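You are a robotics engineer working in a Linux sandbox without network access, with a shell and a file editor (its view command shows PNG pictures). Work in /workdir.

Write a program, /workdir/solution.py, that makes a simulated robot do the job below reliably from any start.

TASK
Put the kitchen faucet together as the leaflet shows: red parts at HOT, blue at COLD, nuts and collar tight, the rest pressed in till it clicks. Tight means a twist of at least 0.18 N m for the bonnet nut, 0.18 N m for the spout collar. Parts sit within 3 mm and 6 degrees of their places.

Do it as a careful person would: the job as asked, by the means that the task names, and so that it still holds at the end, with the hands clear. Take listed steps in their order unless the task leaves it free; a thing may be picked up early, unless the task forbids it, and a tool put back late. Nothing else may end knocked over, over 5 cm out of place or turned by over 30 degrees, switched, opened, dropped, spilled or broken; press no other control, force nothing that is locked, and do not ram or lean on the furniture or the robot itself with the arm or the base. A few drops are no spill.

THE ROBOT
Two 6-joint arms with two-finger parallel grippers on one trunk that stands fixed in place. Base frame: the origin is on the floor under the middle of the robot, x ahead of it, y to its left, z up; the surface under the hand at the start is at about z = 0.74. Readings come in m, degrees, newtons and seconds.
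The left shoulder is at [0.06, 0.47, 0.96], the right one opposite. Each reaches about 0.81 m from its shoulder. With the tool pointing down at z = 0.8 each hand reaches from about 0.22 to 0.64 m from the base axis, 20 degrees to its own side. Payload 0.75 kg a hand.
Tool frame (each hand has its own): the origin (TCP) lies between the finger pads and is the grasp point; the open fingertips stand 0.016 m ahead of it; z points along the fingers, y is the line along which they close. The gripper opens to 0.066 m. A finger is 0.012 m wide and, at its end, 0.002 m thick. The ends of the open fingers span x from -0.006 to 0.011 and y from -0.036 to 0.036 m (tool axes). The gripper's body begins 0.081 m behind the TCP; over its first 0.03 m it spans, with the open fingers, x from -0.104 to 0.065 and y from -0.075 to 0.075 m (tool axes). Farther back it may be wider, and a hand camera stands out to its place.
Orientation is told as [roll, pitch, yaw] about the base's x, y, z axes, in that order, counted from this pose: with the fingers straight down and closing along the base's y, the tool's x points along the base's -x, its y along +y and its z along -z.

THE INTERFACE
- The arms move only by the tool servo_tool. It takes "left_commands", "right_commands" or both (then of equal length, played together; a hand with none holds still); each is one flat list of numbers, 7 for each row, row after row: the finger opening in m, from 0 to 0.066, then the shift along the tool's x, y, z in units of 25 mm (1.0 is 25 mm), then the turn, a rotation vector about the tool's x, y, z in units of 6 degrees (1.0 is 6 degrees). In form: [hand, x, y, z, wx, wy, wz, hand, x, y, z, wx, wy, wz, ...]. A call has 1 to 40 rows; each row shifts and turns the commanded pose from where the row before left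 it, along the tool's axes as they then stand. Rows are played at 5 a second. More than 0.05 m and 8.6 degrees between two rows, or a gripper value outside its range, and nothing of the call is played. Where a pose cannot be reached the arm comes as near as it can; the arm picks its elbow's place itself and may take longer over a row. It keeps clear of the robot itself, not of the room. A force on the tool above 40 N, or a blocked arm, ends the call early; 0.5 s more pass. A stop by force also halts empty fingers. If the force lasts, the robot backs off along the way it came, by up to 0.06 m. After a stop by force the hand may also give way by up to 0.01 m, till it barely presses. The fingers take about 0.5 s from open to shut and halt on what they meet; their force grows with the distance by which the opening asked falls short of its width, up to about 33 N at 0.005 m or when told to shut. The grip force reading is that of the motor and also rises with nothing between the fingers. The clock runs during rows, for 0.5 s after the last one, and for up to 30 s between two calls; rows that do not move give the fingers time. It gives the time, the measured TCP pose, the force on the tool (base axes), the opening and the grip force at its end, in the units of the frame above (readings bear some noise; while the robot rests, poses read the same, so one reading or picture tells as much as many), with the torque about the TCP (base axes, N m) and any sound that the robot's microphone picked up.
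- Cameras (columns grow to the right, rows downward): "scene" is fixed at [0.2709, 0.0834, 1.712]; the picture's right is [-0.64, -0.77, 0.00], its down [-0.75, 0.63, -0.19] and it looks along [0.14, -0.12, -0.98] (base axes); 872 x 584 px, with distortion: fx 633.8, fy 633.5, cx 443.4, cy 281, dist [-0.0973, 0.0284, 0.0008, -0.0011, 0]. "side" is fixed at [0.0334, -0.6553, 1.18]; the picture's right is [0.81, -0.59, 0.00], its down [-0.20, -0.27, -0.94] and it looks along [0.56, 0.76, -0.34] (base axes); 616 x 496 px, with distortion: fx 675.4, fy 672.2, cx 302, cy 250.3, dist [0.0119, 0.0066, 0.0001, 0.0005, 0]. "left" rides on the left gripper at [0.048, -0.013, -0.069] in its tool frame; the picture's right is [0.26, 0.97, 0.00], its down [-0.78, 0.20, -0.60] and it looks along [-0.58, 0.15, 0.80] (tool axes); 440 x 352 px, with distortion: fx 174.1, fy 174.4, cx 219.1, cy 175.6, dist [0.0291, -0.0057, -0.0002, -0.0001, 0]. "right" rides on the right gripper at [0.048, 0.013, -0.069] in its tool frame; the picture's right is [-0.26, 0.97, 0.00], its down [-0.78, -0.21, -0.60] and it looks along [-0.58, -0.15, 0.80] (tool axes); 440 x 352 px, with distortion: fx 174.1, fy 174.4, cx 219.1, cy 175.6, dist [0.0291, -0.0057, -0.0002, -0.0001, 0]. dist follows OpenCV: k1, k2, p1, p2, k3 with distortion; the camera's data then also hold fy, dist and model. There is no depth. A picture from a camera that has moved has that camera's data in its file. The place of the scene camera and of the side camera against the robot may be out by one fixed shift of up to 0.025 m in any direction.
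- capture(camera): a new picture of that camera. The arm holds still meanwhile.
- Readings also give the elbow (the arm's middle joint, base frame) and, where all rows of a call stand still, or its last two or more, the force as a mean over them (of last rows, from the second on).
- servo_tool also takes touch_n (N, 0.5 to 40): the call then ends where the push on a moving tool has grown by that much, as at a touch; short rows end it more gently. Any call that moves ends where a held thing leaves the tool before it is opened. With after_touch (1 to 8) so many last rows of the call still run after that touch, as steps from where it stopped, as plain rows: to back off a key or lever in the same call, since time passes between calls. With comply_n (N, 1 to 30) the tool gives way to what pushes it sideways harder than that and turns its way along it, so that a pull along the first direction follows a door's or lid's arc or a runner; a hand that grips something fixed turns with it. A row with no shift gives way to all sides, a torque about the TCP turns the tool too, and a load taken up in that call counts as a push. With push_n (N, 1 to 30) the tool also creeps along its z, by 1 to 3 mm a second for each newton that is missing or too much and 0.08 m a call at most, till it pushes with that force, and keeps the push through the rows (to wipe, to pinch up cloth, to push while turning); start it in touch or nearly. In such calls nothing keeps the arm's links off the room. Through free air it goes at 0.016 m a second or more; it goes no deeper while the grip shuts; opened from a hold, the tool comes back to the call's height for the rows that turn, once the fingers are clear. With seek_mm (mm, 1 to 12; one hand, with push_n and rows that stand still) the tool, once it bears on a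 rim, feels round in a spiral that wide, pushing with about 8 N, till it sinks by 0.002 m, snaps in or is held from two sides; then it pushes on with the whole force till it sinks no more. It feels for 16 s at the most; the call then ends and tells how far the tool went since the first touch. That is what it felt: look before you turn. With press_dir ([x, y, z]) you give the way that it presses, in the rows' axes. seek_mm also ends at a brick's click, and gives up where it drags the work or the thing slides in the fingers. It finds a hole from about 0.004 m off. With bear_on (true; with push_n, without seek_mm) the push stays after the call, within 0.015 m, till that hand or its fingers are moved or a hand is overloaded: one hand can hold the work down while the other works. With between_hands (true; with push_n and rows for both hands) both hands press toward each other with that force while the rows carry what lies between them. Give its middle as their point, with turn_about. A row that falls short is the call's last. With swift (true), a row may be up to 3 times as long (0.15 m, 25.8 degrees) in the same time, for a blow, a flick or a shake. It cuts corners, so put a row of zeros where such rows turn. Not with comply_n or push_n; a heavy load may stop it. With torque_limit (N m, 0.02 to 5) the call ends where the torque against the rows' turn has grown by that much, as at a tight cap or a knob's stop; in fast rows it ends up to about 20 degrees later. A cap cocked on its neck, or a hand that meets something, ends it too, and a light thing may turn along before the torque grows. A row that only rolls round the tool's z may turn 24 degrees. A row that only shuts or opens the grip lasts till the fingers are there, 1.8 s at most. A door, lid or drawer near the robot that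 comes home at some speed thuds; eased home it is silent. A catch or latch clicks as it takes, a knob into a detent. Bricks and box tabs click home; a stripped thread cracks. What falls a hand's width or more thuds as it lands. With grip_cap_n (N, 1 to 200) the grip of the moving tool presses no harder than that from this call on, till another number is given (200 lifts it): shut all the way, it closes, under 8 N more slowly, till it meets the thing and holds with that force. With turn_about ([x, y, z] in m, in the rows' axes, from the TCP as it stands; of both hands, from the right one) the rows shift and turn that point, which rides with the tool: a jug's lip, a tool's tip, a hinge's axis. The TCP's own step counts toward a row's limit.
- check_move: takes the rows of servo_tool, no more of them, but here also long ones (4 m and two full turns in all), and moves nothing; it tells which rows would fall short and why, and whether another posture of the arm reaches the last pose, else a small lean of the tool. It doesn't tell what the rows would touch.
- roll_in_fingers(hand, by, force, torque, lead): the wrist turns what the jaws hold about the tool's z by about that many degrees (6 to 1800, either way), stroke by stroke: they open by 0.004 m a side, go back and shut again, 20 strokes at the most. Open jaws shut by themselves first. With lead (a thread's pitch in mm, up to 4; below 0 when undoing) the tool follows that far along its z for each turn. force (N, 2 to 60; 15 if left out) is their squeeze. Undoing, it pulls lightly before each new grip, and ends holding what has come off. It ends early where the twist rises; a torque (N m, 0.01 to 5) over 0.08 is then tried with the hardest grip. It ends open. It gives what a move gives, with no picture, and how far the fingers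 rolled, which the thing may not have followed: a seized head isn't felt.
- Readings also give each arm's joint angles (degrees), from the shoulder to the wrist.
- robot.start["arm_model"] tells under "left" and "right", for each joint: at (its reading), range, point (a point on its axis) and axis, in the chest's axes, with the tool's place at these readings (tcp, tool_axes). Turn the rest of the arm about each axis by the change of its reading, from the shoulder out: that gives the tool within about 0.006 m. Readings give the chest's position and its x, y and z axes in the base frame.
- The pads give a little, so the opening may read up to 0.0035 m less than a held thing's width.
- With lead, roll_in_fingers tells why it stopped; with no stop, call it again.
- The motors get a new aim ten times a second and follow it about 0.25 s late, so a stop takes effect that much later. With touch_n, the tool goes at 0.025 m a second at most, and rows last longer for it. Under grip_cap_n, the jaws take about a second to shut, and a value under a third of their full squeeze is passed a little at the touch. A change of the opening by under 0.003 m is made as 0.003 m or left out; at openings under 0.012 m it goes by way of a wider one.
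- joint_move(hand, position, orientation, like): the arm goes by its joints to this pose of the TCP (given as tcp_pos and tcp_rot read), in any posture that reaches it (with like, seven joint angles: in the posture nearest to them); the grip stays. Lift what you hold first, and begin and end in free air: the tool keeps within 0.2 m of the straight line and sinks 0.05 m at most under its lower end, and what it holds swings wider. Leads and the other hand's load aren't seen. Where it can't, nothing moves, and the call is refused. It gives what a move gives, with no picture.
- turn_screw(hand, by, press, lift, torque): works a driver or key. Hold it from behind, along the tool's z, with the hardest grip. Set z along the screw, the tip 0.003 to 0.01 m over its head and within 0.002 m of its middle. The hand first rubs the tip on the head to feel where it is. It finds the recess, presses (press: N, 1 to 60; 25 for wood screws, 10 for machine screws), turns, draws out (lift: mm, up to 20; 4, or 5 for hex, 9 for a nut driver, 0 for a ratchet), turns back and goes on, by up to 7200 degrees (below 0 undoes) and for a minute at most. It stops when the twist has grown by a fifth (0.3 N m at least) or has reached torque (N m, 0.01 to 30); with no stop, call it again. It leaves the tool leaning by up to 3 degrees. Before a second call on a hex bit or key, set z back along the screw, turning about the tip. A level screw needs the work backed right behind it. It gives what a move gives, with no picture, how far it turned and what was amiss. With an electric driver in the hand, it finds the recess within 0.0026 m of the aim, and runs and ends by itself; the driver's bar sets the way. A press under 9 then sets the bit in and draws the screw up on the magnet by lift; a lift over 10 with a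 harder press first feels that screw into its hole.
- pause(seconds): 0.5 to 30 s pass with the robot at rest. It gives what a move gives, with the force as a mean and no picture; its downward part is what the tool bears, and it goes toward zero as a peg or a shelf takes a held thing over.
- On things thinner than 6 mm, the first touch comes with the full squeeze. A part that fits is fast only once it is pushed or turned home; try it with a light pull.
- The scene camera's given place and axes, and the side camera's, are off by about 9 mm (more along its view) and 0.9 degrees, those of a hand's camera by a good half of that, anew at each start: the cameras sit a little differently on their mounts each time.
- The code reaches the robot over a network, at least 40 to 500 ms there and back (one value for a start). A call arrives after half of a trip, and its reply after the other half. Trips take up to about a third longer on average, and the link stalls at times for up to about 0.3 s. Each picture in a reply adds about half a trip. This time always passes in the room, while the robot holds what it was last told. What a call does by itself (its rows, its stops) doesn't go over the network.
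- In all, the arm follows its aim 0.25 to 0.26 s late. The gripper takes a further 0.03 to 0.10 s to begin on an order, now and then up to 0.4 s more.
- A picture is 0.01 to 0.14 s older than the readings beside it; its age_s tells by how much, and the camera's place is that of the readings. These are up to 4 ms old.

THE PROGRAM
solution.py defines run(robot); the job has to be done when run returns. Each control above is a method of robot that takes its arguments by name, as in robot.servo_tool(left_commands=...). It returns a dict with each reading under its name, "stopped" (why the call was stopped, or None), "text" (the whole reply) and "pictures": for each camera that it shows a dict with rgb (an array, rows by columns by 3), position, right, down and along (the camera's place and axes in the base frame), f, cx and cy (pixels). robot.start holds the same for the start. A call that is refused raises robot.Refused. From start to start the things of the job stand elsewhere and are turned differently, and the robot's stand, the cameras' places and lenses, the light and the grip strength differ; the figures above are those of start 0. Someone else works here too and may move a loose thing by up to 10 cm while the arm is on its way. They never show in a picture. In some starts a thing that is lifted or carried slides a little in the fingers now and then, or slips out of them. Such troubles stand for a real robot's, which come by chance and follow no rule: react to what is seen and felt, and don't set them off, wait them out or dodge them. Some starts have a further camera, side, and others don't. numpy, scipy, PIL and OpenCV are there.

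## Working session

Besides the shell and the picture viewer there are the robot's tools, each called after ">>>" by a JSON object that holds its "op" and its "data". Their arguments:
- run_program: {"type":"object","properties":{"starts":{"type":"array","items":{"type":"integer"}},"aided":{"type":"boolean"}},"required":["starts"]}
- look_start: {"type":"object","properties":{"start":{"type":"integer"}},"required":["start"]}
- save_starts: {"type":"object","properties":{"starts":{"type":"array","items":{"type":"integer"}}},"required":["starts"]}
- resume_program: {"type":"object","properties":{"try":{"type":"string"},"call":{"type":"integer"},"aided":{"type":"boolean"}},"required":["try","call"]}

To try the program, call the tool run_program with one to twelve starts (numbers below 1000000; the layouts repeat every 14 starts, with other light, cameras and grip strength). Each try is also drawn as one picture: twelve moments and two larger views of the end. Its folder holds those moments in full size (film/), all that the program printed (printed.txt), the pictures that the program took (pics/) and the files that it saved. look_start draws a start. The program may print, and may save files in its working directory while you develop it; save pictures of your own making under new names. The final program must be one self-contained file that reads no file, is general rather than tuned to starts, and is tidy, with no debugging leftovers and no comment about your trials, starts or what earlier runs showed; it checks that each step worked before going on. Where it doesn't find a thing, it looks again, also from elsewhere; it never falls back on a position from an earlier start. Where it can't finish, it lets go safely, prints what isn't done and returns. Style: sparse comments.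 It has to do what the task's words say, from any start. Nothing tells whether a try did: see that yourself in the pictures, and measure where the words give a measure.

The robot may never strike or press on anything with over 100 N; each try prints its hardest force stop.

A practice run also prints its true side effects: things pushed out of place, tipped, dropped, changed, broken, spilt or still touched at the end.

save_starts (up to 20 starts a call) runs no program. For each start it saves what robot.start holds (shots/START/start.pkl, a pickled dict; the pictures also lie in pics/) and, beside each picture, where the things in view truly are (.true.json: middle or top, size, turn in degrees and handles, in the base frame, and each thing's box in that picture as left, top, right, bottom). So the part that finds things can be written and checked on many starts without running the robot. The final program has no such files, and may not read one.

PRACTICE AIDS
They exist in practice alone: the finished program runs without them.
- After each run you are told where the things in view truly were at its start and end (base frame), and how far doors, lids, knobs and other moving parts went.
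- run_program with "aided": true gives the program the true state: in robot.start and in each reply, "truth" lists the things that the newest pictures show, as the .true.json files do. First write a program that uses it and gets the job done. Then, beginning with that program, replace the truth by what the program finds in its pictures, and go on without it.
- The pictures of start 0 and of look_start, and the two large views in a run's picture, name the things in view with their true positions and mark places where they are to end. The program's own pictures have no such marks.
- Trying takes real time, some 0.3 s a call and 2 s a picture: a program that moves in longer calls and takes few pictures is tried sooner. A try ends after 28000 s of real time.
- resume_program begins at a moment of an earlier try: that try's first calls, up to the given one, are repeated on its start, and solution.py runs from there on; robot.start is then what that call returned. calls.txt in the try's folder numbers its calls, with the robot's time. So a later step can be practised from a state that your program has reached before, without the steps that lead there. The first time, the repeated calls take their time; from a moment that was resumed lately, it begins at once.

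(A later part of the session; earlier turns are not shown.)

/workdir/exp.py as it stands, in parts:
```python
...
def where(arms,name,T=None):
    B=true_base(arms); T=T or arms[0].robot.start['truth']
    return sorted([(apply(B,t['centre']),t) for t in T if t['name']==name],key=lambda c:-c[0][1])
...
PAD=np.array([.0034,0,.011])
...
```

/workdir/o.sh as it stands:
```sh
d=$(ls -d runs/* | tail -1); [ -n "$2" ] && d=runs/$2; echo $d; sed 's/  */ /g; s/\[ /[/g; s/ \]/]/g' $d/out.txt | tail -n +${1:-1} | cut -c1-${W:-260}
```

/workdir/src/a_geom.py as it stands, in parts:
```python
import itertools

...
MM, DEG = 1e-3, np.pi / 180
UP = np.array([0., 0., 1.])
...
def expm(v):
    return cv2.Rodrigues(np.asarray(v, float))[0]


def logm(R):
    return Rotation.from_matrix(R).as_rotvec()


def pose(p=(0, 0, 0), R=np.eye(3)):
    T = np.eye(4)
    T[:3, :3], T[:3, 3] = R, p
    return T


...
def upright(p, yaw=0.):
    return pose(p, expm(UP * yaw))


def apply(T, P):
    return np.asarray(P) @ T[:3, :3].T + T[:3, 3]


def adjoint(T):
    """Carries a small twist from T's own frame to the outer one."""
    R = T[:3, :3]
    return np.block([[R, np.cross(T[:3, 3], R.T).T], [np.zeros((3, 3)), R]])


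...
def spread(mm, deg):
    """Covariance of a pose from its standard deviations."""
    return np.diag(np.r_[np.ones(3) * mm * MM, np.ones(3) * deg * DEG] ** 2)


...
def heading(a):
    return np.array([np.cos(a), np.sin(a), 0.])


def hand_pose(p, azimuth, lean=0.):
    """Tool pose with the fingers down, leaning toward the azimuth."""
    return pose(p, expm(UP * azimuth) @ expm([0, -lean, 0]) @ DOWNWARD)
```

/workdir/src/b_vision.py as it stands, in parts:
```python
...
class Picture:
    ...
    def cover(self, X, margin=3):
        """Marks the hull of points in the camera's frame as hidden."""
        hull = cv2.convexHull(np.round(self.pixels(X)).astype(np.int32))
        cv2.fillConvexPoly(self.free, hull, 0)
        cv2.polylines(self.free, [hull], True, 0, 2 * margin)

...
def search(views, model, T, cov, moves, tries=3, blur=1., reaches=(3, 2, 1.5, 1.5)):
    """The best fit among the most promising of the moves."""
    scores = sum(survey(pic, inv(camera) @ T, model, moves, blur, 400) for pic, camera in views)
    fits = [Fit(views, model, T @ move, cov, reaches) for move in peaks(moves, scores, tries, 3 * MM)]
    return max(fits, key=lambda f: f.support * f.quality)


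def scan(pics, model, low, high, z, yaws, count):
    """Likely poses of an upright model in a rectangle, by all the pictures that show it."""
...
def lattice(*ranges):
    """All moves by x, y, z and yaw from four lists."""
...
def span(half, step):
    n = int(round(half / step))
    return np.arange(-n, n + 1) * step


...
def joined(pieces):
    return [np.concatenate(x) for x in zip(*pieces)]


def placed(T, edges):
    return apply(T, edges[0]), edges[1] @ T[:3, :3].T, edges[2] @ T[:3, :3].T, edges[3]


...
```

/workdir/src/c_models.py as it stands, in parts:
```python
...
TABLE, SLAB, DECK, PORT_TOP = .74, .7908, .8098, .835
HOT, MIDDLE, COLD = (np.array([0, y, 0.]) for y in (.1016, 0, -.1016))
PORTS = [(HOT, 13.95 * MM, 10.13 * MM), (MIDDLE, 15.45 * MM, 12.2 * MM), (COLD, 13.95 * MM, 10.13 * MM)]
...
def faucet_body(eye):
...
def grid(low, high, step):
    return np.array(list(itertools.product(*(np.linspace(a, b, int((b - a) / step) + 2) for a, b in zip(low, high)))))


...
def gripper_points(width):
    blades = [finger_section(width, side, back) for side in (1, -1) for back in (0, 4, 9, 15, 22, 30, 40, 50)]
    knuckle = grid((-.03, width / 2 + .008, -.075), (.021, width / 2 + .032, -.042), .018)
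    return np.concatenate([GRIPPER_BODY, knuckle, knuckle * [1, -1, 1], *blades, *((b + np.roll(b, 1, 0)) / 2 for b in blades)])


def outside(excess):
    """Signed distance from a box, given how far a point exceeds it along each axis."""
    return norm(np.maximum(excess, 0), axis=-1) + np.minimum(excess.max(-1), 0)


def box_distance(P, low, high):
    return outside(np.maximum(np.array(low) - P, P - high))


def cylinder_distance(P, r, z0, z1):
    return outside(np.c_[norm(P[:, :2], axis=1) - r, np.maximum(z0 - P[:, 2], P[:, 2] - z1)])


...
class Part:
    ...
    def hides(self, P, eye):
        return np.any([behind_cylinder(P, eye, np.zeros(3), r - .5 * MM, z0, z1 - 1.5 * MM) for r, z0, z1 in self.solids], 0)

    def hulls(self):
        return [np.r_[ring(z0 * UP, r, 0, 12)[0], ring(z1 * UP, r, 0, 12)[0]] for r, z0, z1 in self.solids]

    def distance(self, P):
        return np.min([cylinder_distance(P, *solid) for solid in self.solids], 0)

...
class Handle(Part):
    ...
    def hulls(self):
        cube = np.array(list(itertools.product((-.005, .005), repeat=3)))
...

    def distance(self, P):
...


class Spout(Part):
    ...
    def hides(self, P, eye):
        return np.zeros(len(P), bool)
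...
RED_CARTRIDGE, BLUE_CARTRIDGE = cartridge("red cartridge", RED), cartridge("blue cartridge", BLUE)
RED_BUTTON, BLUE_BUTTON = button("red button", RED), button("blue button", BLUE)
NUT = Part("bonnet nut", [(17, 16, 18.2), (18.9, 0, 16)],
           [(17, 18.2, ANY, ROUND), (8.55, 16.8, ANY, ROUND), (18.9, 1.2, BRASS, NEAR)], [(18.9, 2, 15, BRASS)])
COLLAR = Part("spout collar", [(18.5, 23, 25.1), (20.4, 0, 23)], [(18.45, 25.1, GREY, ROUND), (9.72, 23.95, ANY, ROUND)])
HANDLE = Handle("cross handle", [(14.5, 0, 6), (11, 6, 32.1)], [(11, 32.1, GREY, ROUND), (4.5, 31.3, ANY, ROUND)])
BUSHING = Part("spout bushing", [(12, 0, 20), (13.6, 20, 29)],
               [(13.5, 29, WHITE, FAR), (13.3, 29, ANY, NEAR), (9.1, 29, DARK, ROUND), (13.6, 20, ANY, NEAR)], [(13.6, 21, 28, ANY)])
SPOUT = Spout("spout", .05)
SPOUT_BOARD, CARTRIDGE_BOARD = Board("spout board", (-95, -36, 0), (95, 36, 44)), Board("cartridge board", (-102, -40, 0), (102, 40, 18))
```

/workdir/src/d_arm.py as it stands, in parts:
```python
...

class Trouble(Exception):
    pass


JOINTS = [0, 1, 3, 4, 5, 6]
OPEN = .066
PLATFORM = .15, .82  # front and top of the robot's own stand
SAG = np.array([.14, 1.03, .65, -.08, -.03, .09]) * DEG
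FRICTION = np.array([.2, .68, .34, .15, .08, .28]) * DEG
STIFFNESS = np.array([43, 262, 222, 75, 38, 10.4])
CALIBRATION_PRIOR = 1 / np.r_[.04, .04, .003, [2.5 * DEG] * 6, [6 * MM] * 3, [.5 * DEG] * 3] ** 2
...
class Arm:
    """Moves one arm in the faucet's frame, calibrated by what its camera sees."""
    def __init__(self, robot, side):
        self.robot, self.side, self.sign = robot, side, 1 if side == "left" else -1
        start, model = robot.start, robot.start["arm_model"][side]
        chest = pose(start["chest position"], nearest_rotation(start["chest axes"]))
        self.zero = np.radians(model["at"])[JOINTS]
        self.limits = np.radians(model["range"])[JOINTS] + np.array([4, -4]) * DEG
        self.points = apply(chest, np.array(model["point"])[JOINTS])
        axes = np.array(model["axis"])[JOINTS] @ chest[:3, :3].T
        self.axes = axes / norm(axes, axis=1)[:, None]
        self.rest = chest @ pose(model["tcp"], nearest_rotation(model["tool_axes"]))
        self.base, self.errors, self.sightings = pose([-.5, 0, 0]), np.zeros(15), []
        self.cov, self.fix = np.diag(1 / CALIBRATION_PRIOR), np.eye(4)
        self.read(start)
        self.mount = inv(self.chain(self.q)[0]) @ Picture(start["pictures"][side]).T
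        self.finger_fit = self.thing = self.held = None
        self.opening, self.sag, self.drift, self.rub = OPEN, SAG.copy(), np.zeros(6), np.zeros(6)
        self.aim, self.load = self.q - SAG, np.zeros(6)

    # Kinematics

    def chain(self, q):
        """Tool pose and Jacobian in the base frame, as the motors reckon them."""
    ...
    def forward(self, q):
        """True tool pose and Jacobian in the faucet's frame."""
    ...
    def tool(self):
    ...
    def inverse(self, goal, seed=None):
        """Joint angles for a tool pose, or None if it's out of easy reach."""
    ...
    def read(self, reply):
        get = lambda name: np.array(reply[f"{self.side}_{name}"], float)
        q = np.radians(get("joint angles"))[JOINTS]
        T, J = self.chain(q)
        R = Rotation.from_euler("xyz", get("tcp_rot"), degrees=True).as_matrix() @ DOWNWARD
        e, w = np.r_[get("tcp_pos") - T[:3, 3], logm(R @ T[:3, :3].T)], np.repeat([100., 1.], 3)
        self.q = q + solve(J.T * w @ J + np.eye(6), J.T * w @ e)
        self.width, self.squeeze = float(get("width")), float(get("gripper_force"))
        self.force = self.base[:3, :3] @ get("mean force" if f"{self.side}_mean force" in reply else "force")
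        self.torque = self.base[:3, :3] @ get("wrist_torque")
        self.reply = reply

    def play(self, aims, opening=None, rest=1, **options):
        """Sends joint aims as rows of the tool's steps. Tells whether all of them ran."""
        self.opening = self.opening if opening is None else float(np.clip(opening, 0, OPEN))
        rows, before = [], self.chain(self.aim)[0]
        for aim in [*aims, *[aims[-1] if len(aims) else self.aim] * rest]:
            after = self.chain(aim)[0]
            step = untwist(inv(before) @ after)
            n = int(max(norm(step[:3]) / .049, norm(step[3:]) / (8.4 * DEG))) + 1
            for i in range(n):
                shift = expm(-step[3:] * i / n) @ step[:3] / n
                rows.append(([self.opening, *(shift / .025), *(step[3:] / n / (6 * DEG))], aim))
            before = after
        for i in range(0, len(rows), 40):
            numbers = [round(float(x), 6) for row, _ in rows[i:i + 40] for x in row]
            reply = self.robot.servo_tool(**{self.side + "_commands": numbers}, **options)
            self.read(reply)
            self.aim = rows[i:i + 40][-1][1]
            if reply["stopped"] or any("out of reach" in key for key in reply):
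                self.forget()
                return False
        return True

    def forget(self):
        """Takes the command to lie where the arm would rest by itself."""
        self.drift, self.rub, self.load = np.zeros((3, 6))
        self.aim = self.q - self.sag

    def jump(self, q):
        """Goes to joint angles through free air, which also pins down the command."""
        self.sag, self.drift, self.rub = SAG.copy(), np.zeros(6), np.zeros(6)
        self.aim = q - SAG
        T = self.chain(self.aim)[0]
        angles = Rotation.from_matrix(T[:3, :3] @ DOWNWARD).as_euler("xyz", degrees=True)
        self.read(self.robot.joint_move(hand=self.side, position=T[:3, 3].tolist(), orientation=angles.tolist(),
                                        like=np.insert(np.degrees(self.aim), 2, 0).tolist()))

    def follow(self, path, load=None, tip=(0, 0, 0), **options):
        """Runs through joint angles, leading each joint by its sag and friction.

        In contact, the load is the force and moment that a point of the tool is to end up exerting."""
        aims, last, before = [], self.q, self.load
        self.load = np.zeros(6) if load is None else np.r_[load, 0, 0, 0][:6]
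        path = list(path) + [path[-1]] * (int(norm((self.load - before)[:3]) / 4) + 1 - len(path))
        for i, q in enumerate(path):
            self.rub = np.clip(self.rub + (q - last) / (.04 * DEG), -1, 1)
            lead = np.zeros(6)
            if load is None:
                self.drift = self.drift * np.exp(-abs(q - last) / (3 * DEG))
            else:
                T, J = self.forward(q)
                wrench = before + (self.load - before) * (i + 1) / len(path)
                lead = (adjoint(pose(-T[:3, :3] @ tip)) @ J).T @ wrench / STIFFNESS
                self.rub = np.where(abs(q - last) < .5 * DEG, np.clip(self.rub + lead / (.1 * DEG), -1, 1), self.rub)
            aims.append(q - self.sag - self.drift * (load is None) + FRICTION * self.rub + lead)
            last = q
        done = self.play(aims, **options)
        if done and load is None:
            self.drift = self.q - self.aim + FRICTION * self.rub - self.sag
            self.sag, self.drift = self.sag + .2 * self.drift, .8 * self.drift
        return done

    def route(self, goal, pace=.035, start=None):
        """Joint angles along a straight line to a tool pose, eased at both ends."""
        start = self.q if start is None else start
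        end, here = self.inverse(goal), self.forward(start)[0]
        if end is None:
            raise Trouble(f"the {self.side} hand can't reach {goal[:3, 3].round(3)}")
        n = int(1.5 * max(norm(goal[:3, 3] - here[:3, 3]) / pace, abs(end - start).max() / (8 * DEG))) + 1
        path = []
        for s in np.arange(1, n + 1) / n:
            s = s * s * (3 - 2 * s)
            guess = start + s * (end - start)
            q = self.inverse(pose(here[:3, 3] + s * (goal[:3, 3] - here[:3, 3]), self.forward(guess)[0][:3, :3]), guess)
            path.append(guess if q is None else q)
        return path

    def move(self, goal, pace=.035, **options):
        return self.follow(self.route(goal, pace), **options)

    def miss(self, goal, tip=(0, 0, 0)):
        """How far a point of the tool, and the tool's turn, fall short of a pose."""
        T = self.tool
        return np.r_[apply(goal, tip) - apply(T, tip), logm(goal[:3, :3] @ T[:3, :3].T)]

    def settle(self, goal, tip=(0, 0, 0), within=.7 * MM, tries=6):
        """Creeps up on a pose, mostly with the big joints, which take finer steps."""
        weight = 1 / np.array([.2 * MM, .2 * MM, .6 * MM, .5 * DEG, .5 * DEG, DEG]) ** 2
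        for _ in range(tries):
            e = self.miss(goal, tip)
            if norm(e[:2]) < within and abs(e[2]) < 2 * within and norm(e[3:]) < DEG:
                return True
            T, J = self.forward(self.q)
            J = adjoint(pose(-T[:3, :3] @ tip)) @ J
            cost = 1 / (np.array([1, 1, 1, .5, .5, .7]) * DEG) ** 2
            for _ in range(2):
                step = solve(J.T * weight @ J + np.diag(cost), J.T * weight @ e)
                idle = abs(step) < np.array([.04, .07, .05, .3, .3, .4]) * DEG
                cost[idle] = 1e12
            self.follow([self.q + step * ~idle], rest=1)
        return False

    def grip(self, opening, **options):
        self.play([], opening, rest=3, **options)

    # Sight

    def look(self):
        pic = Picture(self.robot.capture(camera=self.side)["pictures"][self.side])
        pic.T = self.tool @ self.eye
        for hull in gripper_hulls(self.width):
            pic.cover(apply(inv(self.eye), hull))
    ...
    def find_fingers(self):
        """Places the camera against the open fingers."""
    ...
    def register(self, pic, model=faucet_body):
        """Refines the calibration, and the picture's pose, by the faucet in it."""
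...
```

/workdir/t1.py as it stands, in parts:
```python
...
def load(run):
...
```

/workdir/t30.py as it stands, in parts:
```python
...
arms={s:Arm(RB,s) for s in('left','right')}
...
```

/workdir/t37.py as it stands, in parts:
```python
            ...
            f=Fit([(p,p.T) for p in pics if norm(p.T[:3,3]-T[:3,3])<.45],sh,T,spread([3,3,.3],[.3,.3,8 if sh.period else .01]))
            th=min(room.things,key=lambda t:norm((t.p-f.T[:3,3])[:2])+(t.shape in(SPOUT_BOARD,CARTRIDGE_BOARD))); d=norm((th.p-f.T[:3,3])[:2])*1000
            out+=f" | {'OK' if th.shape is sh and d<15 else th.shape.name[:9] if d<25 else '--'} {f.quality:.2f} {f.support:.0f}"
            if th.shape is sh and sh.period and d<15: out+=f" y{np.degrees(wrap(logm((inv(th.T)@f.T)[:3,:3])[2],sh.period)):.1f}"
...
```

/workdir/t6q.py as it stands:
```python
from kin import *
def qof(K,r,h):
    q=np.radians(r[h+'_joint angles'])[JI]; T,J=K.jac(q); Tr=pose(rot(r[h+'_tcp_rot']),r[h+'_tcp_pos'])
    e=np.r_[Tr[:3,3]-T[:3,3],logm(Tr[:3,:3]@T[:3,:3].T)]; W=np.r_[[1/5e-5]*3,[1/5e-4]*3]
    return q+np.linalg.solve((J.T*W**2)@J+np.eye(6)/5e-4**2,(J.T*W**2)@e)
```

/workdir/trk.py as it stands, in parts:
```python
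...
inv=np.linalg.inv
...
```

```bash
cd /workdir && W=150 sh o.sh 1 008_start0 | head -14; grep -il "snap\|click" runs/0*/calls.txt; head -c 600 runs/015_start0/calls.txt; python3 - <<'E'
import pickle,glob
for f in sorted(glob.glob('runs/0[01]*/log.pkl')+glob.glob('runs/02[01]*/log.pkl')):
    L=pickle.load(open(f,'rb'))
    print(f,len(L),[(l[0],l[-1]['heard']) for l in L if isinstance(l[-1],dict) and l[-1].get('heard')])
E
```

```text
runs/008_start0
66 t102 z0 foot [1.7 0.6 0.6] tilt [-0.2 -0.1] F [2.2 -0.8 2.2] M [0.02 0.17 0.06] w 14.6 lag [-0.2 0.6 0. 0.1 0.2 0.3] 
67 t103 z-4 foot [0.7 -0.1 -2.3] tilt [-0.1 -0.2] F [4.9 -4.9 8.8] M [0.15 0.31 -0.08] w 14.6 lag [-0.1 0.6 -0.1 -0.2 0.5 -0.2] 
68 t105 z-12 foot [0.4 -0. -12.1] tilt [-0.2 -0.1] F [2.5 -1.1 2.9] M [0.06 0.11 -0.01] w 14.6 lag [0.1 0.5 0.4 -0.2 -0. -0.2] 
69 t106 z-25 foot [0.6 -0.3 -23.5] tilt [-0.2 -0.1] F [0.8 -1.8 3.7] M [0.09 0.14 -0.08] w 14.6 lag [0.3 0.5 0.1 -0.2 0.3 -0.1] 
70 t108 F5 foot [0.7 -0. -24.7] tilt [-0.2 -0.1] F [-0. -1. 8.4] M [-0.07 -0.08 -0.06] w 14.6 lag [0.3 -0.1 -0.1 -0.2 -0.4 -0.1] 
71 t110 F10 foot [0.5 0.1 -24.9] tilt [-0.1 -0.2] F [-3.8 2.7 11.2] M [-0.15 -0.11 -0.09] w 14.6 lag [0.3 -0.7 -0.8 -0.2 -0.3 -0.1] 
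72 t112 F20 foot [0.5 -0. -25.1] tilt [-0.2 -0.1] F [7.9 -7.5 21.2] M [0.14 0.23 -0.05] w 14.6 lag [0.3 -2.1 -1.4 -0.1 -1.2 -0.1] 
73 t113 F30 foot [0.4 -0.3 -25.5] tilt [-0.1 -0.] F [8.3 -7.3 30.4] M [-0.13 -0.07 -0.05] w 14.6 lag [0.3 -3.3 -2.3 0. -1.7 -0.1] 
74 t115 F33 foot [0.5 -0.3 -25.6] tilt [-0.1 0.] F [12.8 -11.3 34.] M [0.15 0.36 -0.04] w 14.6 lag [0.3 -3.7 -2.6 -0. -1.9 -0.1] 
75 t118 F0 foot [0.1 0.6 -24.8] tilt [-0.1 -0.2] F [-5.6 4. 2.9] M [-0.08 -0.16 -0.09] w 14.6 lag [0.3 0.4 0.4 -0. -0. -0.1] 
76 t119 F-3 foot [0.6 -0.5 -22.2] tilt [0. 0.2] F [0.9 -1.7 -3.1] M [0.32 0.29 0.08] w 14.6 lag [0.2 2.2 0.9 0.2 0.6 -0.1] 
77 t120 F-6 foot [0.6 -0.4 -21.9] tilt [-0.2 -0.1] F [6. -5.4 -4.4] M [0.19 0.18 0.06] w 14.6 lag [-0. 2.5 1.2 0.1 0.8 -0.1] 
79 t124 back foot [-0.1 0.3 -24.9] tilt [-0.1 -0.1] F [1.1 -1.4 5.] M [0.17 0.19 0.13] w 14.6 lag [0.3 0.4 0.4 -0.1 -0.1 0.1] 
1 1.7 s joint_move
2 3.4 s joint_move
3 3.5 s capture
4 9.0 s servo_tool
5 9.0 s capture
6 9.3 s capture
7 13.0 s servo_tool
8 13.1 s capture
9 16.8 s servo_tool
10 16.9 s capture
11 24.0 s servo_tool
12 24.1 s capture
13 27.9 s servo_tool
14 28.0 s capture
15 30.3 s servo_tool
16 30.4 s capture
17 32.9 s servo_tool
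18 32.9 s capture
19 34.8 s servo_tool
20 34.9 s capture
21 37.2 s servo_tool
22 39.0 s joint_move
23 42.0 s servo_tool
24 42.1 s capture
25 42.4 s capture
26 45.8 s servo_tool
27 45.9 s capture
28 49.6 s servo_tool
29 49.7 s capture
30 56.8 s servo_tool
31 56.8 s capture
32 60.7 sruns/002_start0/log.pkl 36 []
runs/003_start0/log.pkl 103 []
runs/003_start1/log.pkl 103 []
runs/003_start3/log.pkl 103 []
runs/004_start0/log.pkl 171 []
runs/005_start1/log.pkl 170 []
runs/005_start19/log.pkl 170 []
runs/005_start23/log.pkl 170 []
runs/006_start0/log.pkl 258 []
runs/007_start0/log.pkl 86 []
runs/008_start0/log.pkl 90 []
runs/009_start0/log.pkl 61 []
runs/010_start0/log.pkl 10 []
runs/011_start0/log.pkl 22 []
runs/012_start0/log.pkl 24 []
runs/013_start0/log.pkl 76 []
runs/014_start0/log.pkl 162 []
runs/015_start0/log.pkl 53 [(285, 'snap'), (312, 'snap')]
runs/016_start0/log.pkl 104 []
runs/017_start0/log.pkl 756 []
runs/018_start0/log.pkl 28 []
runs/019_start0/log.pkl 106 []
runs/020_start0/log.pkl 49 [(498, 'snap')]
runs/021_start0/log.pkl 25 [(500, 'snap')]
```

```bash
cd /workdir && python3 - <<'E'
s=open('t37.py').read()
a=s.index('[(NUT'); b=s.index(']:\n',a)
s=s[:a]+'[(SPOUT_BOARD,(-.16,-.33),(.1,-.14),TABLE,span(36*DEG,6*DEG),3),(CARTRIDGE_BOARD,(-.16,.14),(.1,.33),TABLE,span(36*DEG,6*DEG),3)'+s[b:]
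s=s.replace("+(t.shape in(SPOUT_BOARD,CARTRIDGE_BOARD))","")
s=s.replace("th=min(room.things,","th=min([t for t in room.things if t.shape is sh],")
s=s.replace("{f.support:.0f}\"","{f.support:.0f} d{d:.0f}\"")
open('t38.py','w').write(s)
E
python3 t38.py 28 29 30 31 33 34
```

```text
28 spout board     2.6 0.2  | OK 0.77 552 d8 y0.7 | spout boa 0.55 351 d23 | spout boa 0.60 400 d21
28 cartridge board 2.7 0.2  | OK 0.85 720 d9 y1.1 | -- 0.57 397 d48 | cartridge 0.61 444 d21
29 spout board     2.6 0.1  | OK 0.77 419 d4 y0.3 | -- 0.54 325 d32 | -- 0.44 236 d54
29 cartridge board 2.8 0.2  | OK 0.90 605 d3 y0.5 | -- 0.67 423 d34 | -- 0.44 422 d77
30 spout board     2.5 0.2  | spout boa 0.64 474 d19 | OK 0.68 483 d13 y0.7 | -- 0.44 386 d87
30 cartridge board 2.7 0.2  | OK 0.88 594 d9 y0.8 | -- 0.66 416 d37 | cartridge 0.62 405 d19
31 spout board     2.7 0.2  | OK 0.63 420 d12 y-0.5 | -- 0.59 388 d33 | OK 0.65 490 d14 y-0.5
31 cartridge board 2.7 0.2  | OK 0.89 741 d2 y-0.2 | -- 0.60 439 d29 | -- 0.44 448 d82
33 spout board     2.6 0.2  | OK 0.77 538 d5 y1.0 | -- 0.58 365 d31 | -- 0.54 350 d47
33 cartridge board 2.8 0.2  | OK 0.88 649 d3 y0.4 | -- 0.64 527 d33 | -- 0.54 423 d56
34 spout board     2.6 0.1  | OK 0.79 414 d7 y-1.2 | spout boa 0.57 290 d22 | -- 0.64 319 d27
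34 cartridge board 2.6 0.2  | OK 0.89 599 d7 y-0.9 | -- 0.55 344 d53 | -- 0.58 412 d32
```

```bash
cd /workdir && mkdir -p old && mv t[0-9].py t[12][0-9].py t6q.py t30.py ba0.py devlib.py fauc.py kin.py trk.py old/ && python3 - <<'E'
s=open('src/d_arm.py').read()
s=s.replace('''class Trouble(Exception):
    pass
''','''class Trouble(Exception):
    """A step went wrong and may be tried again."""


class Lost(Trouble):
    """A thing isn't where it was taken to be."""
''')
s=s.replace('''SAG = np.array([.14, 1.03, .65, -.08, -.03, .09]) * DEG
FRICTION = np.array([.2, .68, .34, .15, .08, .28]) * DEG
''','''PAD = np.array([.0034, 0, .011])  # the middle of the grip, in the tool's frame
SAG = np.array([0, 1.19, .57, 0, .05, 0]) * DEG
FRICTION = np.array([.25, .7, .38, .12, .08, .29]) * DEG
''')
s=s.replace('''        self.read(start)
''','''        self.sounds = []
        self.read(start)
''')
s=s.replace('''        self.aim, self.load = self.q - SAG, np.zeros(6)

''','''        self.aim, self.load = self.q - SAG, np.zeros(3)

''')
s=s.replace('''        self.reply = reply

''','''        self.reply = reply
        if reply.get("heard"):
            self.sounds.append(str(reply["heard"]))

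    def heft(self, q):
        """Scales sag and friction, which at the shoulder grow with the reach."""
        lever = apply(self.chain(q)[0], [0, 0, -.13]) - self.points[1]
        return np.array([1, norm(lever[:2]) / .5, 1, 1, 1, 1])

''')
s=s.replace('''"""Sends joint aims as rows of the tool's steps. Tells whether all of them ran."""''','''"""Sends joint aims as rows of the tool's steps."""''')
s=s.replace('''            if reply["stopped"] or any("out of reach" in key for key in reply):
                self.forget()
                return False
        return True
''','''            if reply["stopped"] or any("out of reach" in key for key in reply):
                self.forget()
                raise Trouble(reply["stopped"] or f"the {self.side} hand fell short")
''')
s=s.replace('''        self.drift, self.rub, self.load = np.zeros((3, 6))
        self.aim = self.q - self.sag
''','''        self.drift, self.rub, self.load = np.zeros(6), np.zeros(6), np.zeros(3)
        self.aim = self.q - self.sag * self.heft(self.q)
''')
s=s.replace("        self.aim = q - SAG\n","        self.aim = q - SAG * self.heft(q)\n")
a=s.index('    def follow('); b=s.index('    def route(')
s=s[:a]+'''    def follow(self, path, load=None, tip=PAD, **options):
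        """Runs through joint angles, leading each joint by its sag and friction.

        In contact, the load is the force that a point of the tool is to end up exerting."""
        aims, last, before = [], self.q, self.load
        self.load = np.zeros(3) + (0 if load is None else load)
        path = list(path) + [path[-1]] * (int(norm(self.load - before) / 4) + 1 - len(path))
        for i, q in enumerate(path):
            self.rub = np.clip(self.rub + (q - last) / (.04 * DEG), -1, 1)
            self.drift = self.drift * np.exp(-abs(q - last) / (3 * DEG))
            lead, heft = np.zeros(6), self.heft(q)
            if load is not None:
                T, J = self.forward(q)
                force = before + (self.load - before) * (i + 1) / len(path)
                lead = (adjoint(pose(-T[:3, :3] @ tip)) @ J)[:3].T @ force / STIFFNESS
                self.rub = np.where(abs(q - last) < .5 * DEG, np.clip(self.rub + lead / (.1 * DEG), -1, 1), self.rub)
            aims.append(q + (FRICTION * self.rub - self.sag) * heft - self.drift + lead)
            last = q
        self.play(aims, **options)
        if load is None:
            error = self.q - self.aim + (FRICTION * self.rub - self.sag) * heft
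            self.sag, self.drift = self.sag + .2 * error / heft, .8 * error

'''+s[b:]
s=s.replace("        return self.follow(self.route(goal, pace), **options)","        self.follow(self.route(goal, pace), **options)")
s=s.replace("def miss(self, goal, tip=(0, 0, 0)):","def miss(self, goal, tip=PAD):").replace("def settle(self, goal, tip=(0, 0, 0), within=.7 * MM, tries=6):","def settle(self, goal, tip=PAD, within=.7 * MM, tries=4):")
s=s.replace('''    def grip(self, opening, **options):
        self.play([], opening, rest=3, **options)
''','''    def grip(self, opening, **options):
        self.play([], opening, rest=3, **options)

    def fold(self):
        """Draws the hand in toward its shoulder, where it can swing freely."""
        azimuth = self.azimuth(self.tool[:3, 3])
        shoulder = apply(self.base, self.points[1]) * [1, 1, 0]
        self.jump(self.inverse(hand_pose(shoulder + .255 * heading(azimuth) + 1.04 * UP, azimuth)))
''')
open('src/d_arm.py','w').write(s)
E
cat > src/e_room.py <<'E'


# ---------------------------------------------------------------- the work area

class Thing:
    def __init__(self, shape, T):
        self.shape, self.T, self.fitted = shape, T, False

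    @property
    def p(self):
        return self.T[:3, 3]


class Room:
    """What stands where, in the faucet's frame."""

    def __init__(self):
        self.things = []

    def faucet(self, eye):
        """The edges of the faucet as far as it's built."""
        fitted = [(t.shape, t.T, apply(inv(t.T), eye)) for t in self.things if t.fitted and t.shape is not SPOUT]
        edges = joined([faucet_body(eye)] + [placed(T, shape(near)) for shape, T, near in fitted])
        seen = np.ones(len(edges[0]), bool)
        for shape, T, near in fitted:
            seen &= ~shape.hides(apply(inv(T), edges[0]), near)
        return [e[seen] for e in edges]

    def top(self, port):
        """The height of what's built on a port."""
        return max([PORT_TOP] + [t.p[2] + t.shape.height for t in self.things if t.fitted and norm((t.p - port)[:2]) < .01])

    def gaps(self, P, skip=()):
        """The distance of each point from the furniture, the faucet and the things."""
        leaflet = np.c_[.11 + .4 * (P[:, 2] - TABLE) - P[:, 0], abs(P[:, 1] - .07) - .26, P[:, 2] - 1.02]
        gaps = [outside(leaflet), outside(SHELF - P[:, :2]), box_distance(P, (-.0643, -.159, 0), (.0643, .159, SLAB)),
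                box_distance(P, (-.031, -.135, 0), (.031, .135, DECK))]
        gaps = np.min(gaps + [cylinder_distance(P - centre, outer, 0, PORT_TOP) for centre, outer, _ in PORTS], 0)
        for thing in self.things:
            near = norm(P - thing.p, axis=1) < (.3 if thing.shape.period > np.pi else .13)
            if thing not in skip and near.any():
                gaps[near] = np.minimum(gaps[near], thing.shape.distance(apply(inv(thing.T), P[near])))
        return gaps

    def gap(self, P, skip=()):
        return min(P[:, 2].min() - TABLE, self.gaps(P, skip).min())

    def travel(self, arm, goal, opening=None, margin=.025):
        """Takes a hand to a pose by a way that keeps clear of everything."""
        body = gripper_points(max(arm.width, opening or 0))
        if arm.thing:
            body = np.r_[body, apply(arm.held, arm.thing.shape.points)]
        gap = lambda T: self.gap(apply(T, body), [arm.thing])
        ends, best = [(T[:3, 3], gap(T)) for T in (arm.tool, goal)], (-np.inf, None)
        if arm.inverse(goal) is None:
            raise Trouble(f"the {arm.side} hand can't reach {goal[:3, 3].round(3)}")
        for stops in self.detours(arm, goal):
            if any(arm.inverse(stop) is None for stop in stops):
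                continue
            path, slack = [arm.q], np.inf
            for stop in stops + [goal]:
                path += arm.route(stop, start=path[-1])
            for a, b in zip(path, path[1:]):
                for T in (arm.forward((a + b) / 2)[0], arm.forward(b)[0]):
                    slack = min(slack, gap(T) - min(margin, *(g + .15 * norm(T[:3, 3] - p) for p, g in ends)))
                if slack < best[0]:
                    break
            best = max(best, (slack, path[1:]), key=lambda b: b[0])
            if slack > -.002:
                break
        if best[0] < -.015:
            raise Trouble(f"no free way for the {arm.side} hand to {goal[:3, 3].round(3)}")
        arm.follow(best[1], opening=opening)

    @staticmethod
    def detours(arm, goal):
        """Lists of stops on the way to a pose, the shorter ones first."""
        def over(T, z, back):
            stop = pose(-back * heading(arm.azimuth(T[:3, 3])) + max(0, z - T[2, 3]) * UP) @ T
            return [stop] if norm(stop - T) > .005 else []

        here, ways = arm.tool, [[]]
        for z, back in itertools.product(np.arange(.86, 1.15, .04), (0, .05, .1)):
            hub = hand_pose([-.21, arm.sign * .12, z], -arm.sign * 10 * DEG)
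            ways += [over(here, z, back) + via + over(goal, z, back) for via in ([], [hub])]
        length = lambda way: norm(np.diff([T[:3, 3] for T in [here, *way, goal]], axis=0), axis=1).sum() + .02 * len(way)
        return sorted(ways, key=length)

    def strain(self, arm, T, opening, skip=()):
        """How awkward and how cramped a pose of a hand is."""
        q = arm.inverse(T) if T[2, 2] < -.4 else None
        if q is None:
            return np.inf
        gap = self.gap(apply(T, gripper_points(opening)) + 5 * MM * UP, skip)
        terms = [max(0, 55 * DEG - q[2]) / (20 * DEG), q[3] / (60 * DEG), q[5] / (100 * DEG),
                 np.arccos(-T[2, 2]) / (40 * DEG), max(0, .012 - gap) / .004]
        return norm(terms) ** 2 if gap > -.002 else np.inf

    def take_stock(self, pics):
        """Finds the loose things anew in pictures."""
        self.things = [t for t in self.things if t.fitted]
        for shape, count, heights in STOCK:
            count -= sum(t.shape is shape for t in self.things)
            yaws = {0: [0], np.pi / 2: np.arange(6) * 15 * DEG, 2 * np.pi: span(36 * DEG, 6 * DEG)}[shape.period]
            fits = [fit_upright([pic for pic in pics if norm(pic.T[:3, 3] - T[:3, 3]) < .45], shape, T)
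                    for z in heights[:2 * count] for T in scan(pics, shape, *BENCH, z, yaws, count + 4)]
            for fit in sorted(fits, key=lambda f: -f.quality * f.support / (f.support + 20)):
                if count and fit.quality > .38 and not self.taken(shape, fit.T):
                    self.things.append(Thing(shape, fit.T))
                    count -= 1

    def taken(self, shape, T, skip=None):
        """Tells whether another part stands in that place."""
        return isinstance(shape, Part) and any(t is not skip and isinstance(t.shape, Part) and norm((t.p - T[:3, 3])[:2]) < .02 for t in self.things)


def fit_upright(pics, shape, T):
    return Fit([(pic, pic.T) for pic in pics], shape, T, spread([3, 3, .3], [1 if shape is SPOUT else .3] * 2 + [8 if shape.period else .01]))
E
python3 - <<'E'
s=open('/workdir/src/c_models.py').read()
s=s.replace('''HOT, MIDDLE, COLD =''','''BENCH, SHELF = ((-.27, -.35), (.12, .34)), np.array([.03, .36])
HOT, MIDDLE, COLD =''')
s+='''
# Each shape, how many there are, and the heights at which its foot may stand.
STOCK = [(CARTRIDGE_BOARD, 1, [TABLE]), (SPOUT_BOARD, 1, [TABLE]), (BUSHING, 1, [.764, TABLE]), (NUT, 2, [TABLE]), (COLLAR, 1, [TABLE]),
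         (RED_CARTRIDGE, 1, [.744, TABLE]), (BLUE_CARTRIDGE, 1, [.744, TABLE]), (RED_BUTTON, 1, [.753, TABLE]),
         (BLUE_BUTTON, 1, [.753, TABLE]), (HANDLE, 2, [TABLE]), (SPOUT, 1, [.742])]
'''
open('/workdir/src/c_models.py','w').write(s)
E
cat > src/f_job.py <<'E'


# ---------------------------------------------------------------- the job

class Recipe:
    """How a part is taken and fitted, in mm: the grip's height over its foot, the fingers' opening and the widths that they
    may close to; the foot's height over the port where it enters, where it comes to rest and where it's home."""

    def __init__(self, grip, opening, widths, mouth, rest, home, finish, leans=(0, 10, 20, 28, 35, 42)):
        self.grip, self.opening, self.mouth, self.rest, self.home = np.array([grip, opening, mouth, rest, home]) * MM
        self.widths, self.finish, self.leans = np.array(widths) * MM, finish, np.array(leans) * DEG

    def holds(self, width):
        return self.widths[0] < width < self.widths[1]

    def grasp(self, azimuth, lean):
        """The tool's pose in the part's frame."""
        return hand_pose(self.grip * UP, azimuth, lean) @ pose(-PAD)


RECIPES = {
    BUSHING: Recipe(27, 42, (22.5, 28), 0, -17, -20, "push"),
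    **dict.fromkeys((RED_CARTRIDGE, BLUE_CARTRIDGE), Recipe(34, 38, (12, 17.5), 0, -24, -25, "push")),
    COLLAR: Recipe(16, 56, (35, 42), 9, -5.5, -10.3, "screw"),
    NUT: Recipe(11, 54, (32, 38.5), 3, -5, -10, "screw"),
    SPOUT: Recipe(85, 45, (14.5, 19), 15, -23, -26, "click", (45, 50, 55)),
    HANDLE: Recipe(25, 42, (19, 30), 31, 17, 14.7, "click"),
    **dict.fromkeys((RED_BUTTON, BLUE_BUTTON), Recipe(12.5, 34, (14, 19), 47, 46, 42.3, "click"))}
STEPS = [(BUSHING, MIDDLE), (RED_CARTRIDGE, HOT), (BLUE_CARTRIDGE, COLD), (COLLAR, MIDDLE), (NUT, HOT), (NUT, COLD),
         (SPOUT, MIDDLE), (HANDLE, HOT), (HANDLE, COLD), (RED_BUTTON, HOT), (BLUE_BUTTON, COLD)]
# The left hand's x, y, z, azimuth and lean; the right hand's are their mirror images.
VIEWS = [(-.13, .11, 1.04, -15, 5), (-.06, .2, 1.03, -90, 0), (-.08, .14, 1.03, 50, 0), (-.21, .17, .94, -10, 0),
         (-.19, .05, .92, -80, 0), (-.17, .04, .93, 30, 0), (-.06, .07, .93, -40, 10), (0, .03, .92, -50, 30)]
PARK, WATCH = (-.25, .3, 1.02, 0, 0), (-.21, .08, 1.08, -20, 15)
ROUND_ABOUT = np.arange(-180, 180, 15) * DEG
TIGHT = .42


def stance(arm, x, y, z, azimuth, lean):
    return hand_pose([x, arm.sign * y, z], arm.sign * azimuth * DEG, lean * DEG)


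def standing(arm, foot, yaw):
    """The tool's pose that stands the held part upright."""
    return upright(foot, yaw) @ inv(arm.held)


class Job:
    def __init__(self, robot):
        self.arms, self.room, self.done = [Arm(robot, side) for side in ("left", "right")], Room(), 0

    def run(self):
        for arm in self.arms:
            arm.fold()
            arm.jump(arm.inverse(stance(arm, *PARK)))
        self.survey()
        for shape, port in STEPS:
            self.build(shape, port)
            self.done += 1

    def build(self, shape, port):
        for _ in range(10):
            try:
                arm = next((arm for arm in self.arms if arm.thing), None) or self.fetch(shape, port)
                return self.fit(arm, port)
            except Trouble as trouble:
                print(f"{shape.name}: {trouble}")
                self.recover(trouble)
        raise Trouble(f"gave up on the {shape.name}")

    def recover(self, trouble):
        lost = isinstance(trouble, Lost)
        for arm in self.arms:
            if arm.thing and not RECIPES[arm.thing.shape].holds(arm.width):
                arm.thing, lost = None, True
            if arm.thing:
                self.withdraw(arm)
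            elif self.room.gap(apply(arm.tool, gripper_points(arm.width))) < .01:
                arm.grip(max(arm.opening, arm.width + .012))
                self.withdraw(arm)
        if lost:
            self.survey()

    def withdraw(self, arm, by=.035):
        arm.move(pose(by * UP) @ arm.tool, .008, load=0)

    def park(self, arm):
        if norm(arm.miss(stance(arm, *PARK))[:3]) > .04:
            self.room.travel(arm, stance(arm, *PARK))

    def other(self, arm):
        return self.arms[arm is self.arms[0]]

    def travel(self, arm, goal, opening=None):
        self.park(self.other(arm))
        self.room.travel(arm, goal, opening)

    # Looking

    def look(self, arm):
        pic = arm.look()
        arm.register(pic, self.room.faucet)
        return pic

    def survey(self):
        """Calibrates both arms on the faucet and finds the loose things."""
        pics = []
        for arm in self.arms:
            for view in VIEWS:
                if self.room.strain(arm, stance(arm, *view), OPEN + .03) > 5:
                    continue
                self.travel(arm, stance(arm, *view), OPEN)
                if not arm.finger_fit:
                    arm.find_fingers()
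                pic = arm.look()
                if arm.register(pic, self.room.faucet) or len(arm.sightings) > 3:
                    pics.append(pic)
        self.room.take_stock(pics)

    def locate(self, arm, thing, wide=False):
        """Looks at a loose thing from close by. Tells how far it is from where it was thought to be."""
        pic, shape, before = self.look(arm), thing.shape, thing.p
        fits = [fit_upright([pic], shape, thing.T)]
        if wide:
            yaws = logm(thing.T[:3, :3])[2] + span(min(shape.period / 2, 45 * DEG), 11 * DEG)
            fits += [fit_upright([pic], shape, T) for T in scan([pic], shape, thing.p[:2] - .03, thing.p[:2] + .03, thing.p[2], yaws, 3)]
        fit = max(fits, key=lambda f: f.quality * f.support * (1.15 if f is fits[0] else not self.room.taken(shape, f.T, thing)))
        if fit.quality < .3:
            raise Lost(f"the {shape.name} isn't in its place")
        thing.T = fit.T
        return norm(thing.p - before)

    def inspect(self, arm, watcher=None):
        """Measures how the part sits in the fingers, and where the faucet is."""
        shape, pic = arm.thing.shape, arm.look()
        behind = copy.deepcopy(pic)
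        for hull in shape.hulls():
            behind.cover(apply(inv(arm.eye) @ arm.held, hull), 5)
        arm.register(behind, self.room.faucet)
        views = [(pic, arm.eye)]
        if watcher:
            far = self.look(watcher)
            views.append((far, inv(arm.tool) @ far.T))
        pads = inv(arm.held) @ pose(PAD, expm([np.pi / 2, 0, 0]))
        cov = adjoint(pads) @ spread([1.5, 1.5, .3], [1, 1, 2]) @ adjoint(pads).T + spread(.01, [.01, .01, 2])
        model = HELD_SPOUT if shape is SPOUT else shape
        slides = pads @ lattice(*[span(.0075, .0015)] * 2, [0], span(20 * DEG, 4 * DEG)) @ inv(pads)
        kept, slid = Fit(views, model, arm.held, cov), search(views, model, arm.held, cov, slides)
        fit = slid if slid.quality * slid.support > 1.15 * kept.quality * kept.support else kept
        arm.held = fit.T
        return fit

    def check(self, arm, thing, port):
        """Tells how far over its home a part is seen to sit on a port."""
        pic, recipe = self.look(arm), RECIPES[thing.shape]
        home = upright(port + (PORT_TOP + recipe.home) * UP, logm(thing.T[:3, :3])[2])
        rises = lattice([0], [0], np.arange(-.002, recipe.mouth - recipe.home, .001), [0])
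        fit = search([(pic, pic.T)], thing.shape, home, spread([.4, .4, 3], [.5, .5, 4 if thing.shape.period else .01]), rises)
        thing.T = fit.T
        return fit.T[2, 3] - home[2, 3], fit.quality

    # Planning

    def berth(self, arm, shape, grasp, foot, free=False):
        """The strain and the yaw of the easiest way to set a part down."""
        yaws = np.arange(0, 2 * np.pi, shape.period) if shape.period and not free else ROUND_ABOUT
        options = [(np.inf, 0.)]
        for yaw in yaws:
            T = upright(foot, yaw) @ grasp
            if -T[:2, 0] @ heading(arm.azimuth(foot))[:2] > 0 and arm.inverse(pose(.045 * UP) @ T) is not None:
                options.append((self.room.strain(arm, T, RECIPES[shape].opening, [arm.thing]), yaw))
        return min(options)

    def grasps(self, arm, thing):
        """The strain and the pose of the easiest grasp at each lean."""
        recipe, found = RECIPES[thing.shape], []
        azimuths = {HANDLE: np.arange(1, 8, 2) * np.pi / 4, SPOUT: np.array([75, 90]) * DEG}.get(thing.shape, ROUND_ABOUT)
        for lean in recipe.leans:
            options = []
            for azimuth in azimuths:
                grasp = recipe.grasp(azimuth, lean)
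                T = thing.T @ grasp
                if -T[:2, 0] @ heading(arm.azimuth(thing.p))[:2] > -.3:
                    options.append((self.room.strain(arm, T, recipe.opening, [thing]), grasp))
            found += sorted(options, key=lambda o: o[0])[:1]
        return [option for option in found if option[0] < np.inf]

    def plan(self, thing, foot, arms, free=False):
        """The strain, the arm and the grasp with which a thing is best taken to a place."""
        options = [(np.inf, None, None)]
        for arm in arms:
            options += [(strain + self.berth(arm, thing.shape, grasp, foot, free)[0], arm, grasp) for strain, grasp in self.grasps(arm, thing)]
        return min(options, key=lambda o: o[0])

    def clearings(self, thing):
        """Free places on the table between the arms, the best first."""
        spots = grid((-.22, -.12, TABLE), (-.1, .12, TABLE), .015)[::2]
        room = np.min([self.room.gaps(spots + z * UP, [thing]) for z in (.01, .03)], 0)
        return spots[np.argsort(norm(spots[:, :2] - [-.17, 0], axis=1) / 8 - np.minimum(room, .06))]

    # Handling

    def fetch(self, shape, port):
        """Gets a part into a hand that can fit it, by way of the table if that hand can't reach it."""
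        home = port + (PORT_TOP + RECIPES[shape].home) * UP
        for _ in range(5):
            loose = [t for t in self.room.things if t.shape is shape and not t.fitted]
            if not loose:
                raise Lost(f"no {shape.name} in sight")
            thing = max(loose, key=lambda t: t.p[1] * port[1])
            strain, arm, grasp = self.plan(thing, home, self.arms)
            detour = self.relay(thing, home) if strain > 9 and shape is not SPOUT else None
            if detour and detour[0] < strain:
                _, arm, grasp, spot = detour
                if self.pick(arm, thing, grasp):
                    self.set_down(arm, spot)
            elif strain == np.inf:
                raise Lost(f"the {shape.name} is out of reach")
            elif self.pick(arm, thing, grasp):
                return arm
        raise Trouble(f"couldn't get hold of the {shape.name}")

    def relay(self, thing, home):
        """A plan to stand a thing where it's easier to take."""
        options, T = [], thing.T
        for spot in self.clearings(thing)[:9:3]:
            first, arm, grasp = self.plan(thing, spot, self.arms, True)
            if first < np.inf:
                thing.T = upright(spot, self.berth(arm, thing.shape, grasp, spot, True)[1])
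                options.append((first + self.plan(thing, home, self.arms)[0] + 2, arm, grasp, spot))
                thing.T = T
                if options[-1][0] < 9:
                    break
        return min(options, key=lambda o: o[0], default=None)

    def pick(self, arm, thing, grasp):
        """Takes a thing, unless it turns out to stand elsewhere."""
        shape, recipe = thing.shape, RECIPES[thing.shape]
        goal = lambda back=0.: thing.T @ grasp @ pose(-back * UP)
        self.travel(arm, goal(min(shape.height - recipe.grip + .026, .05) / -grasp[2, 2]), recipe.opening)
        if self.locate(arm, thing, True) > .008:
            return False
        for back, pace in ((.016, .012), (0, .006)):
            arm.move(goal(back), pace)
            arm.settle(goal(back), within=(.8 if back == 0 else 2) * MM)
            self.locate(arm, thing)
        arm.settle(goal(), within=MM, tries=2)
        arm.grip(0, grip_cap_n=200)
        if not recipe.holds(arm.width):
            raise Lost(f"the fingers closed to {arm.width / MM:.0f} mm")
        arm.thing, arm.held = thing, inv(arm.tool) @ thing.T
        arm.held[1, 3] -= apply(arm.held, recipe.grip * UP)[1]
        edge = np.clip(thing.p[:2], (-.0643, -.159), (.0643, .159))
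        away, reach = np.r_[thing.p[:2] - edge, 0], .035 if shape is HANDLE else shape.radius + .004
        if thing.p[2] < TABLE + 2 * MM and 0 < norm(away) < reach:
            arm.move(pose(away * (reach / norm(away) - 1) + 2 * MM * UP) @ arm.tool, .006, load=0)
        for _ in range(3 if shape is SPOUT else 2):
            self.withdraw(arm, .02)
        self.inspect(arm)
        return True

    def set_down(self, arm, spot):
        strain, yaw = self.berth(arm, arm.thing.shape, inv(arm.held), spot, True)
        at = lambda z: standing(arm, spot + z * UP, yaw)
        self.travel(arm, at(.03))
        self.inspect(arm)
        for z in (.008, .002):
            arm.move(at(z), .006)
            arm.settle(at(z), arm.held[:3, 3])
        arm.move(at(-.002), .002, load=0)
        thing = self.release(arm)
        thing.T = upright(np.r_[thing.p[:2], TABLE], logm(thing.T[:3, :3])[2])

    def release(self, arm):
        thing, thing.T = arm.thing, arm.tool @ arm.held
        arm.grip(RECIPES[thing.shape].opening)
        arm.thing = None
        arm.move(arm.tool @ pose(-.03 * UP), .008, load=0)
        return thing

    def fit(self, arm, port):
        thing = arm.thing
        recipe = RECIPES[thing.shape]
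        self.insert(arm, port)
        self.release(arm)
        if recipe.finish == "screw":
            arm = self.screw(thing, port)
        rise, quality = self.check(arm, thing, port)
        thing.T = upright(port + (PORT_TOP + recipe.home) * UP, logm(thing.T[:3, :3])[2])
        thing.fitted = True

    def insert(self, arm, port):
        """Lowers the held part onto a port and presses it home."""
        shape, recipe = arm.thing.shape, RECIPES[arm.thing.shape]
        strain, yaw = self.berth(arm, shape, inv(arm.held), port + (PORT_TOP + recipe.home) * UP)
        if strain == np.inf:
            raise Trouble(f"the {shape.name} sits askew in the fingers")
        shift = np.zeros(3)
        at = lambda z: standing(arm, port + shift + (PORT_TOP + z) * UP, yaw)
        level = lambda: (arm.tool @ arm.held)[2, 3] - PORT_TOP
        push = lambda z, force: arm.move(at(z), .004, load=-force * UP, tip=arm.held[:3, 3])
        self.travel(arm, at(self.room.top(port) - PORT_TOP + .018))
        watcher = self.other(arm) if shape is SPOUT else None
        if watcher:
            self.room.travel(watcher, stance(watcher, *WATCH), OPEN)
        for attempt in range(8):
            shift = 1.5 * MM * heading(2.2 * attempt) * (attempt > 1)
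            self.align(arm, at, recipe.mouth + (.005 if watcher else .003), watcher)
            push(max(recipe.mouth - .005, recipe.rest - .001), 0)
            entered = lambda: level() < recipe.mouth - .003 or recipe.mouth - recipe.rest < .003
            for force in (2, 5):
                if not entered():
                    push(level(), force)
            if entered():
                push(recipe.rest, 0)
                if watcher:
                    self.align(arm, at, recipe.rest, watcher)
                if self.press(arm, recipe, push, level):
                    return
            push(level(), 0)
            push(recipe.mouth + .006, 0)
        raise Trouble(f"the {shape.name} won't go in")

    def align(self, arm, at, z, watcher):
        for i in range(5):
            self.inspect(arm, watcher)
            miss = arm.miss(at(z), arm.held[:3, 3])
            if i and norm(miss[:2]) < .7 * MM and abs(miss[2]) < 2 * MM and norm(miss[3:]) < 1.5 * DEG:
                return
            if norm(miss[:3]) > 4 * MM:
                arm.move(at(z), .005)
            arm.settle(at(z), arm.held[:3, 3], .5 * MM)

    def press(self, arm, recipe, push, level):
        arm.sounds.clear()
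        for force in {"screw": (3,), "push": (6, 14), "click": range(4, 33, 4)}[recipe.finish]:
            push(min(level(), recipe.rest), force)
            if arm.sounds:
                break
        depth = level()
        push(depth, 0)
        return bool(arm.sounds) if recipe.finish == "click" else depth < (recipe.rest if recipe.finish == "screw" else recipe.home) + .003

    def strokes(self, thing, port):
        """The arm, the lean and the azimuths for the longest easy stroke round a port."""
        recipe, options = RECIPES[thing.shape], []
        home = pose(port + (PORT_TOP + recipe.home) * UP)
        for arm, lean in itertools.product(self.arms, recipe.leans):
            azimuths = arm.azimuth(port) + np.arange(70, -71, -10) * DEG
            strains = np.array([self.room.strain(arm, home @ recipe.grasp(a, lean), recipe.opening, [thing]) for a in azimuths])
            options += [(strains[i:j + 1].max() + 20 / (j - i), arm, lean, azimuths[i:j + 1])
                        for i, j in itertools.combinations(range(len(azimuths)), 2) if j - i <= 12]
        strain, *best = min(options, key=lambda o: o[0])
        if strain == np.inf:
            raise Trouble(f"no room to turn the {thing.shape.name}")
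        return best

    def screw(self, thing, port):
        recipe = RECIPES[thing.shape]
        arm, lean, azimuths = self.strokes(thing, port)
        turned, tight = 0., 0
        at = lambda azimuth: pose(port + (PORT_TOP + max(recipe.rest - turned * .005 / (1050 * DEG), recipe.home)) * UP) @ recipe.grasp(azimuth, lean)
        self.travel(arm, at(azimuths[0]) @ pose(-.03 * UP), recipe.opening)
        arm.move(at(azimuths[0]), .01)
        self.look(arm)
        while tight < 2:
            if turned > 1700 * DEG:
                raise Trouble(f"the {thing.shape.name} doesn't get tight")
            arm.settle(at(azimuths[0]), within=1.2 * MM)
            arm.grip(0, grip_cap_n=28)
            if not recipe.holds(arm.width):
                raise Lost(f"the fingers closed to {arm.width / MM:.0f} mm")
            path = [arm.inverse(at(azimuth)) for azimuth in np.linspace(azimuths[0], azimuths[-1], 3 * len(azimuths) // 2)]
            path = [q for q in path if q is not None]
            arm.follow(path, load=-3 * UP * (turned < 200 * DEG))
            tight += arm.torque[2] > TIGHT
            turned += azimuths[0] - azimuths[-1]
            arm.follow([path[-1]], load=0, opening=recipe.opening, rest=3)
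            if tight < 2:
                arm.follow([arm.inverse(at(azimuth)) for azimuth in azimuths[::-1]])
        arm.move(arm.tool @ pose(-.03 * UP), .008, load=0)
        return arm

    def leave(self):
        """Puts down what a hand still holds and takes the hands clear."""
        for arm in self.arms:
            if arm.thing:
                self.set_down(arm, self.clearings(arm.thing)[0])
            self.park(arm)


def run(robot):
    job = Job(robot)
    try:
        job.run()
    except (Trouble, robot.Refused) as trouble:
        print(trouble)
    job.leave()
    left = [shape.name for shape, _ in STEPS[job.done:]]
    print("Not fitted: " + ", ".join(left) if left else "The faucet is together.")
E
sed -i 's/^import itertools/import copy\nimport itertools/' src/a_geom.py
sed -i 's/^SPOUT = Spout("spout", .05)/SPOUT, HELD_SPOUT = Spout("spout", .05), Spout("spout", .003)/' src/c_models.py
python3 -c "import lib"
```

```text
(no output)
```

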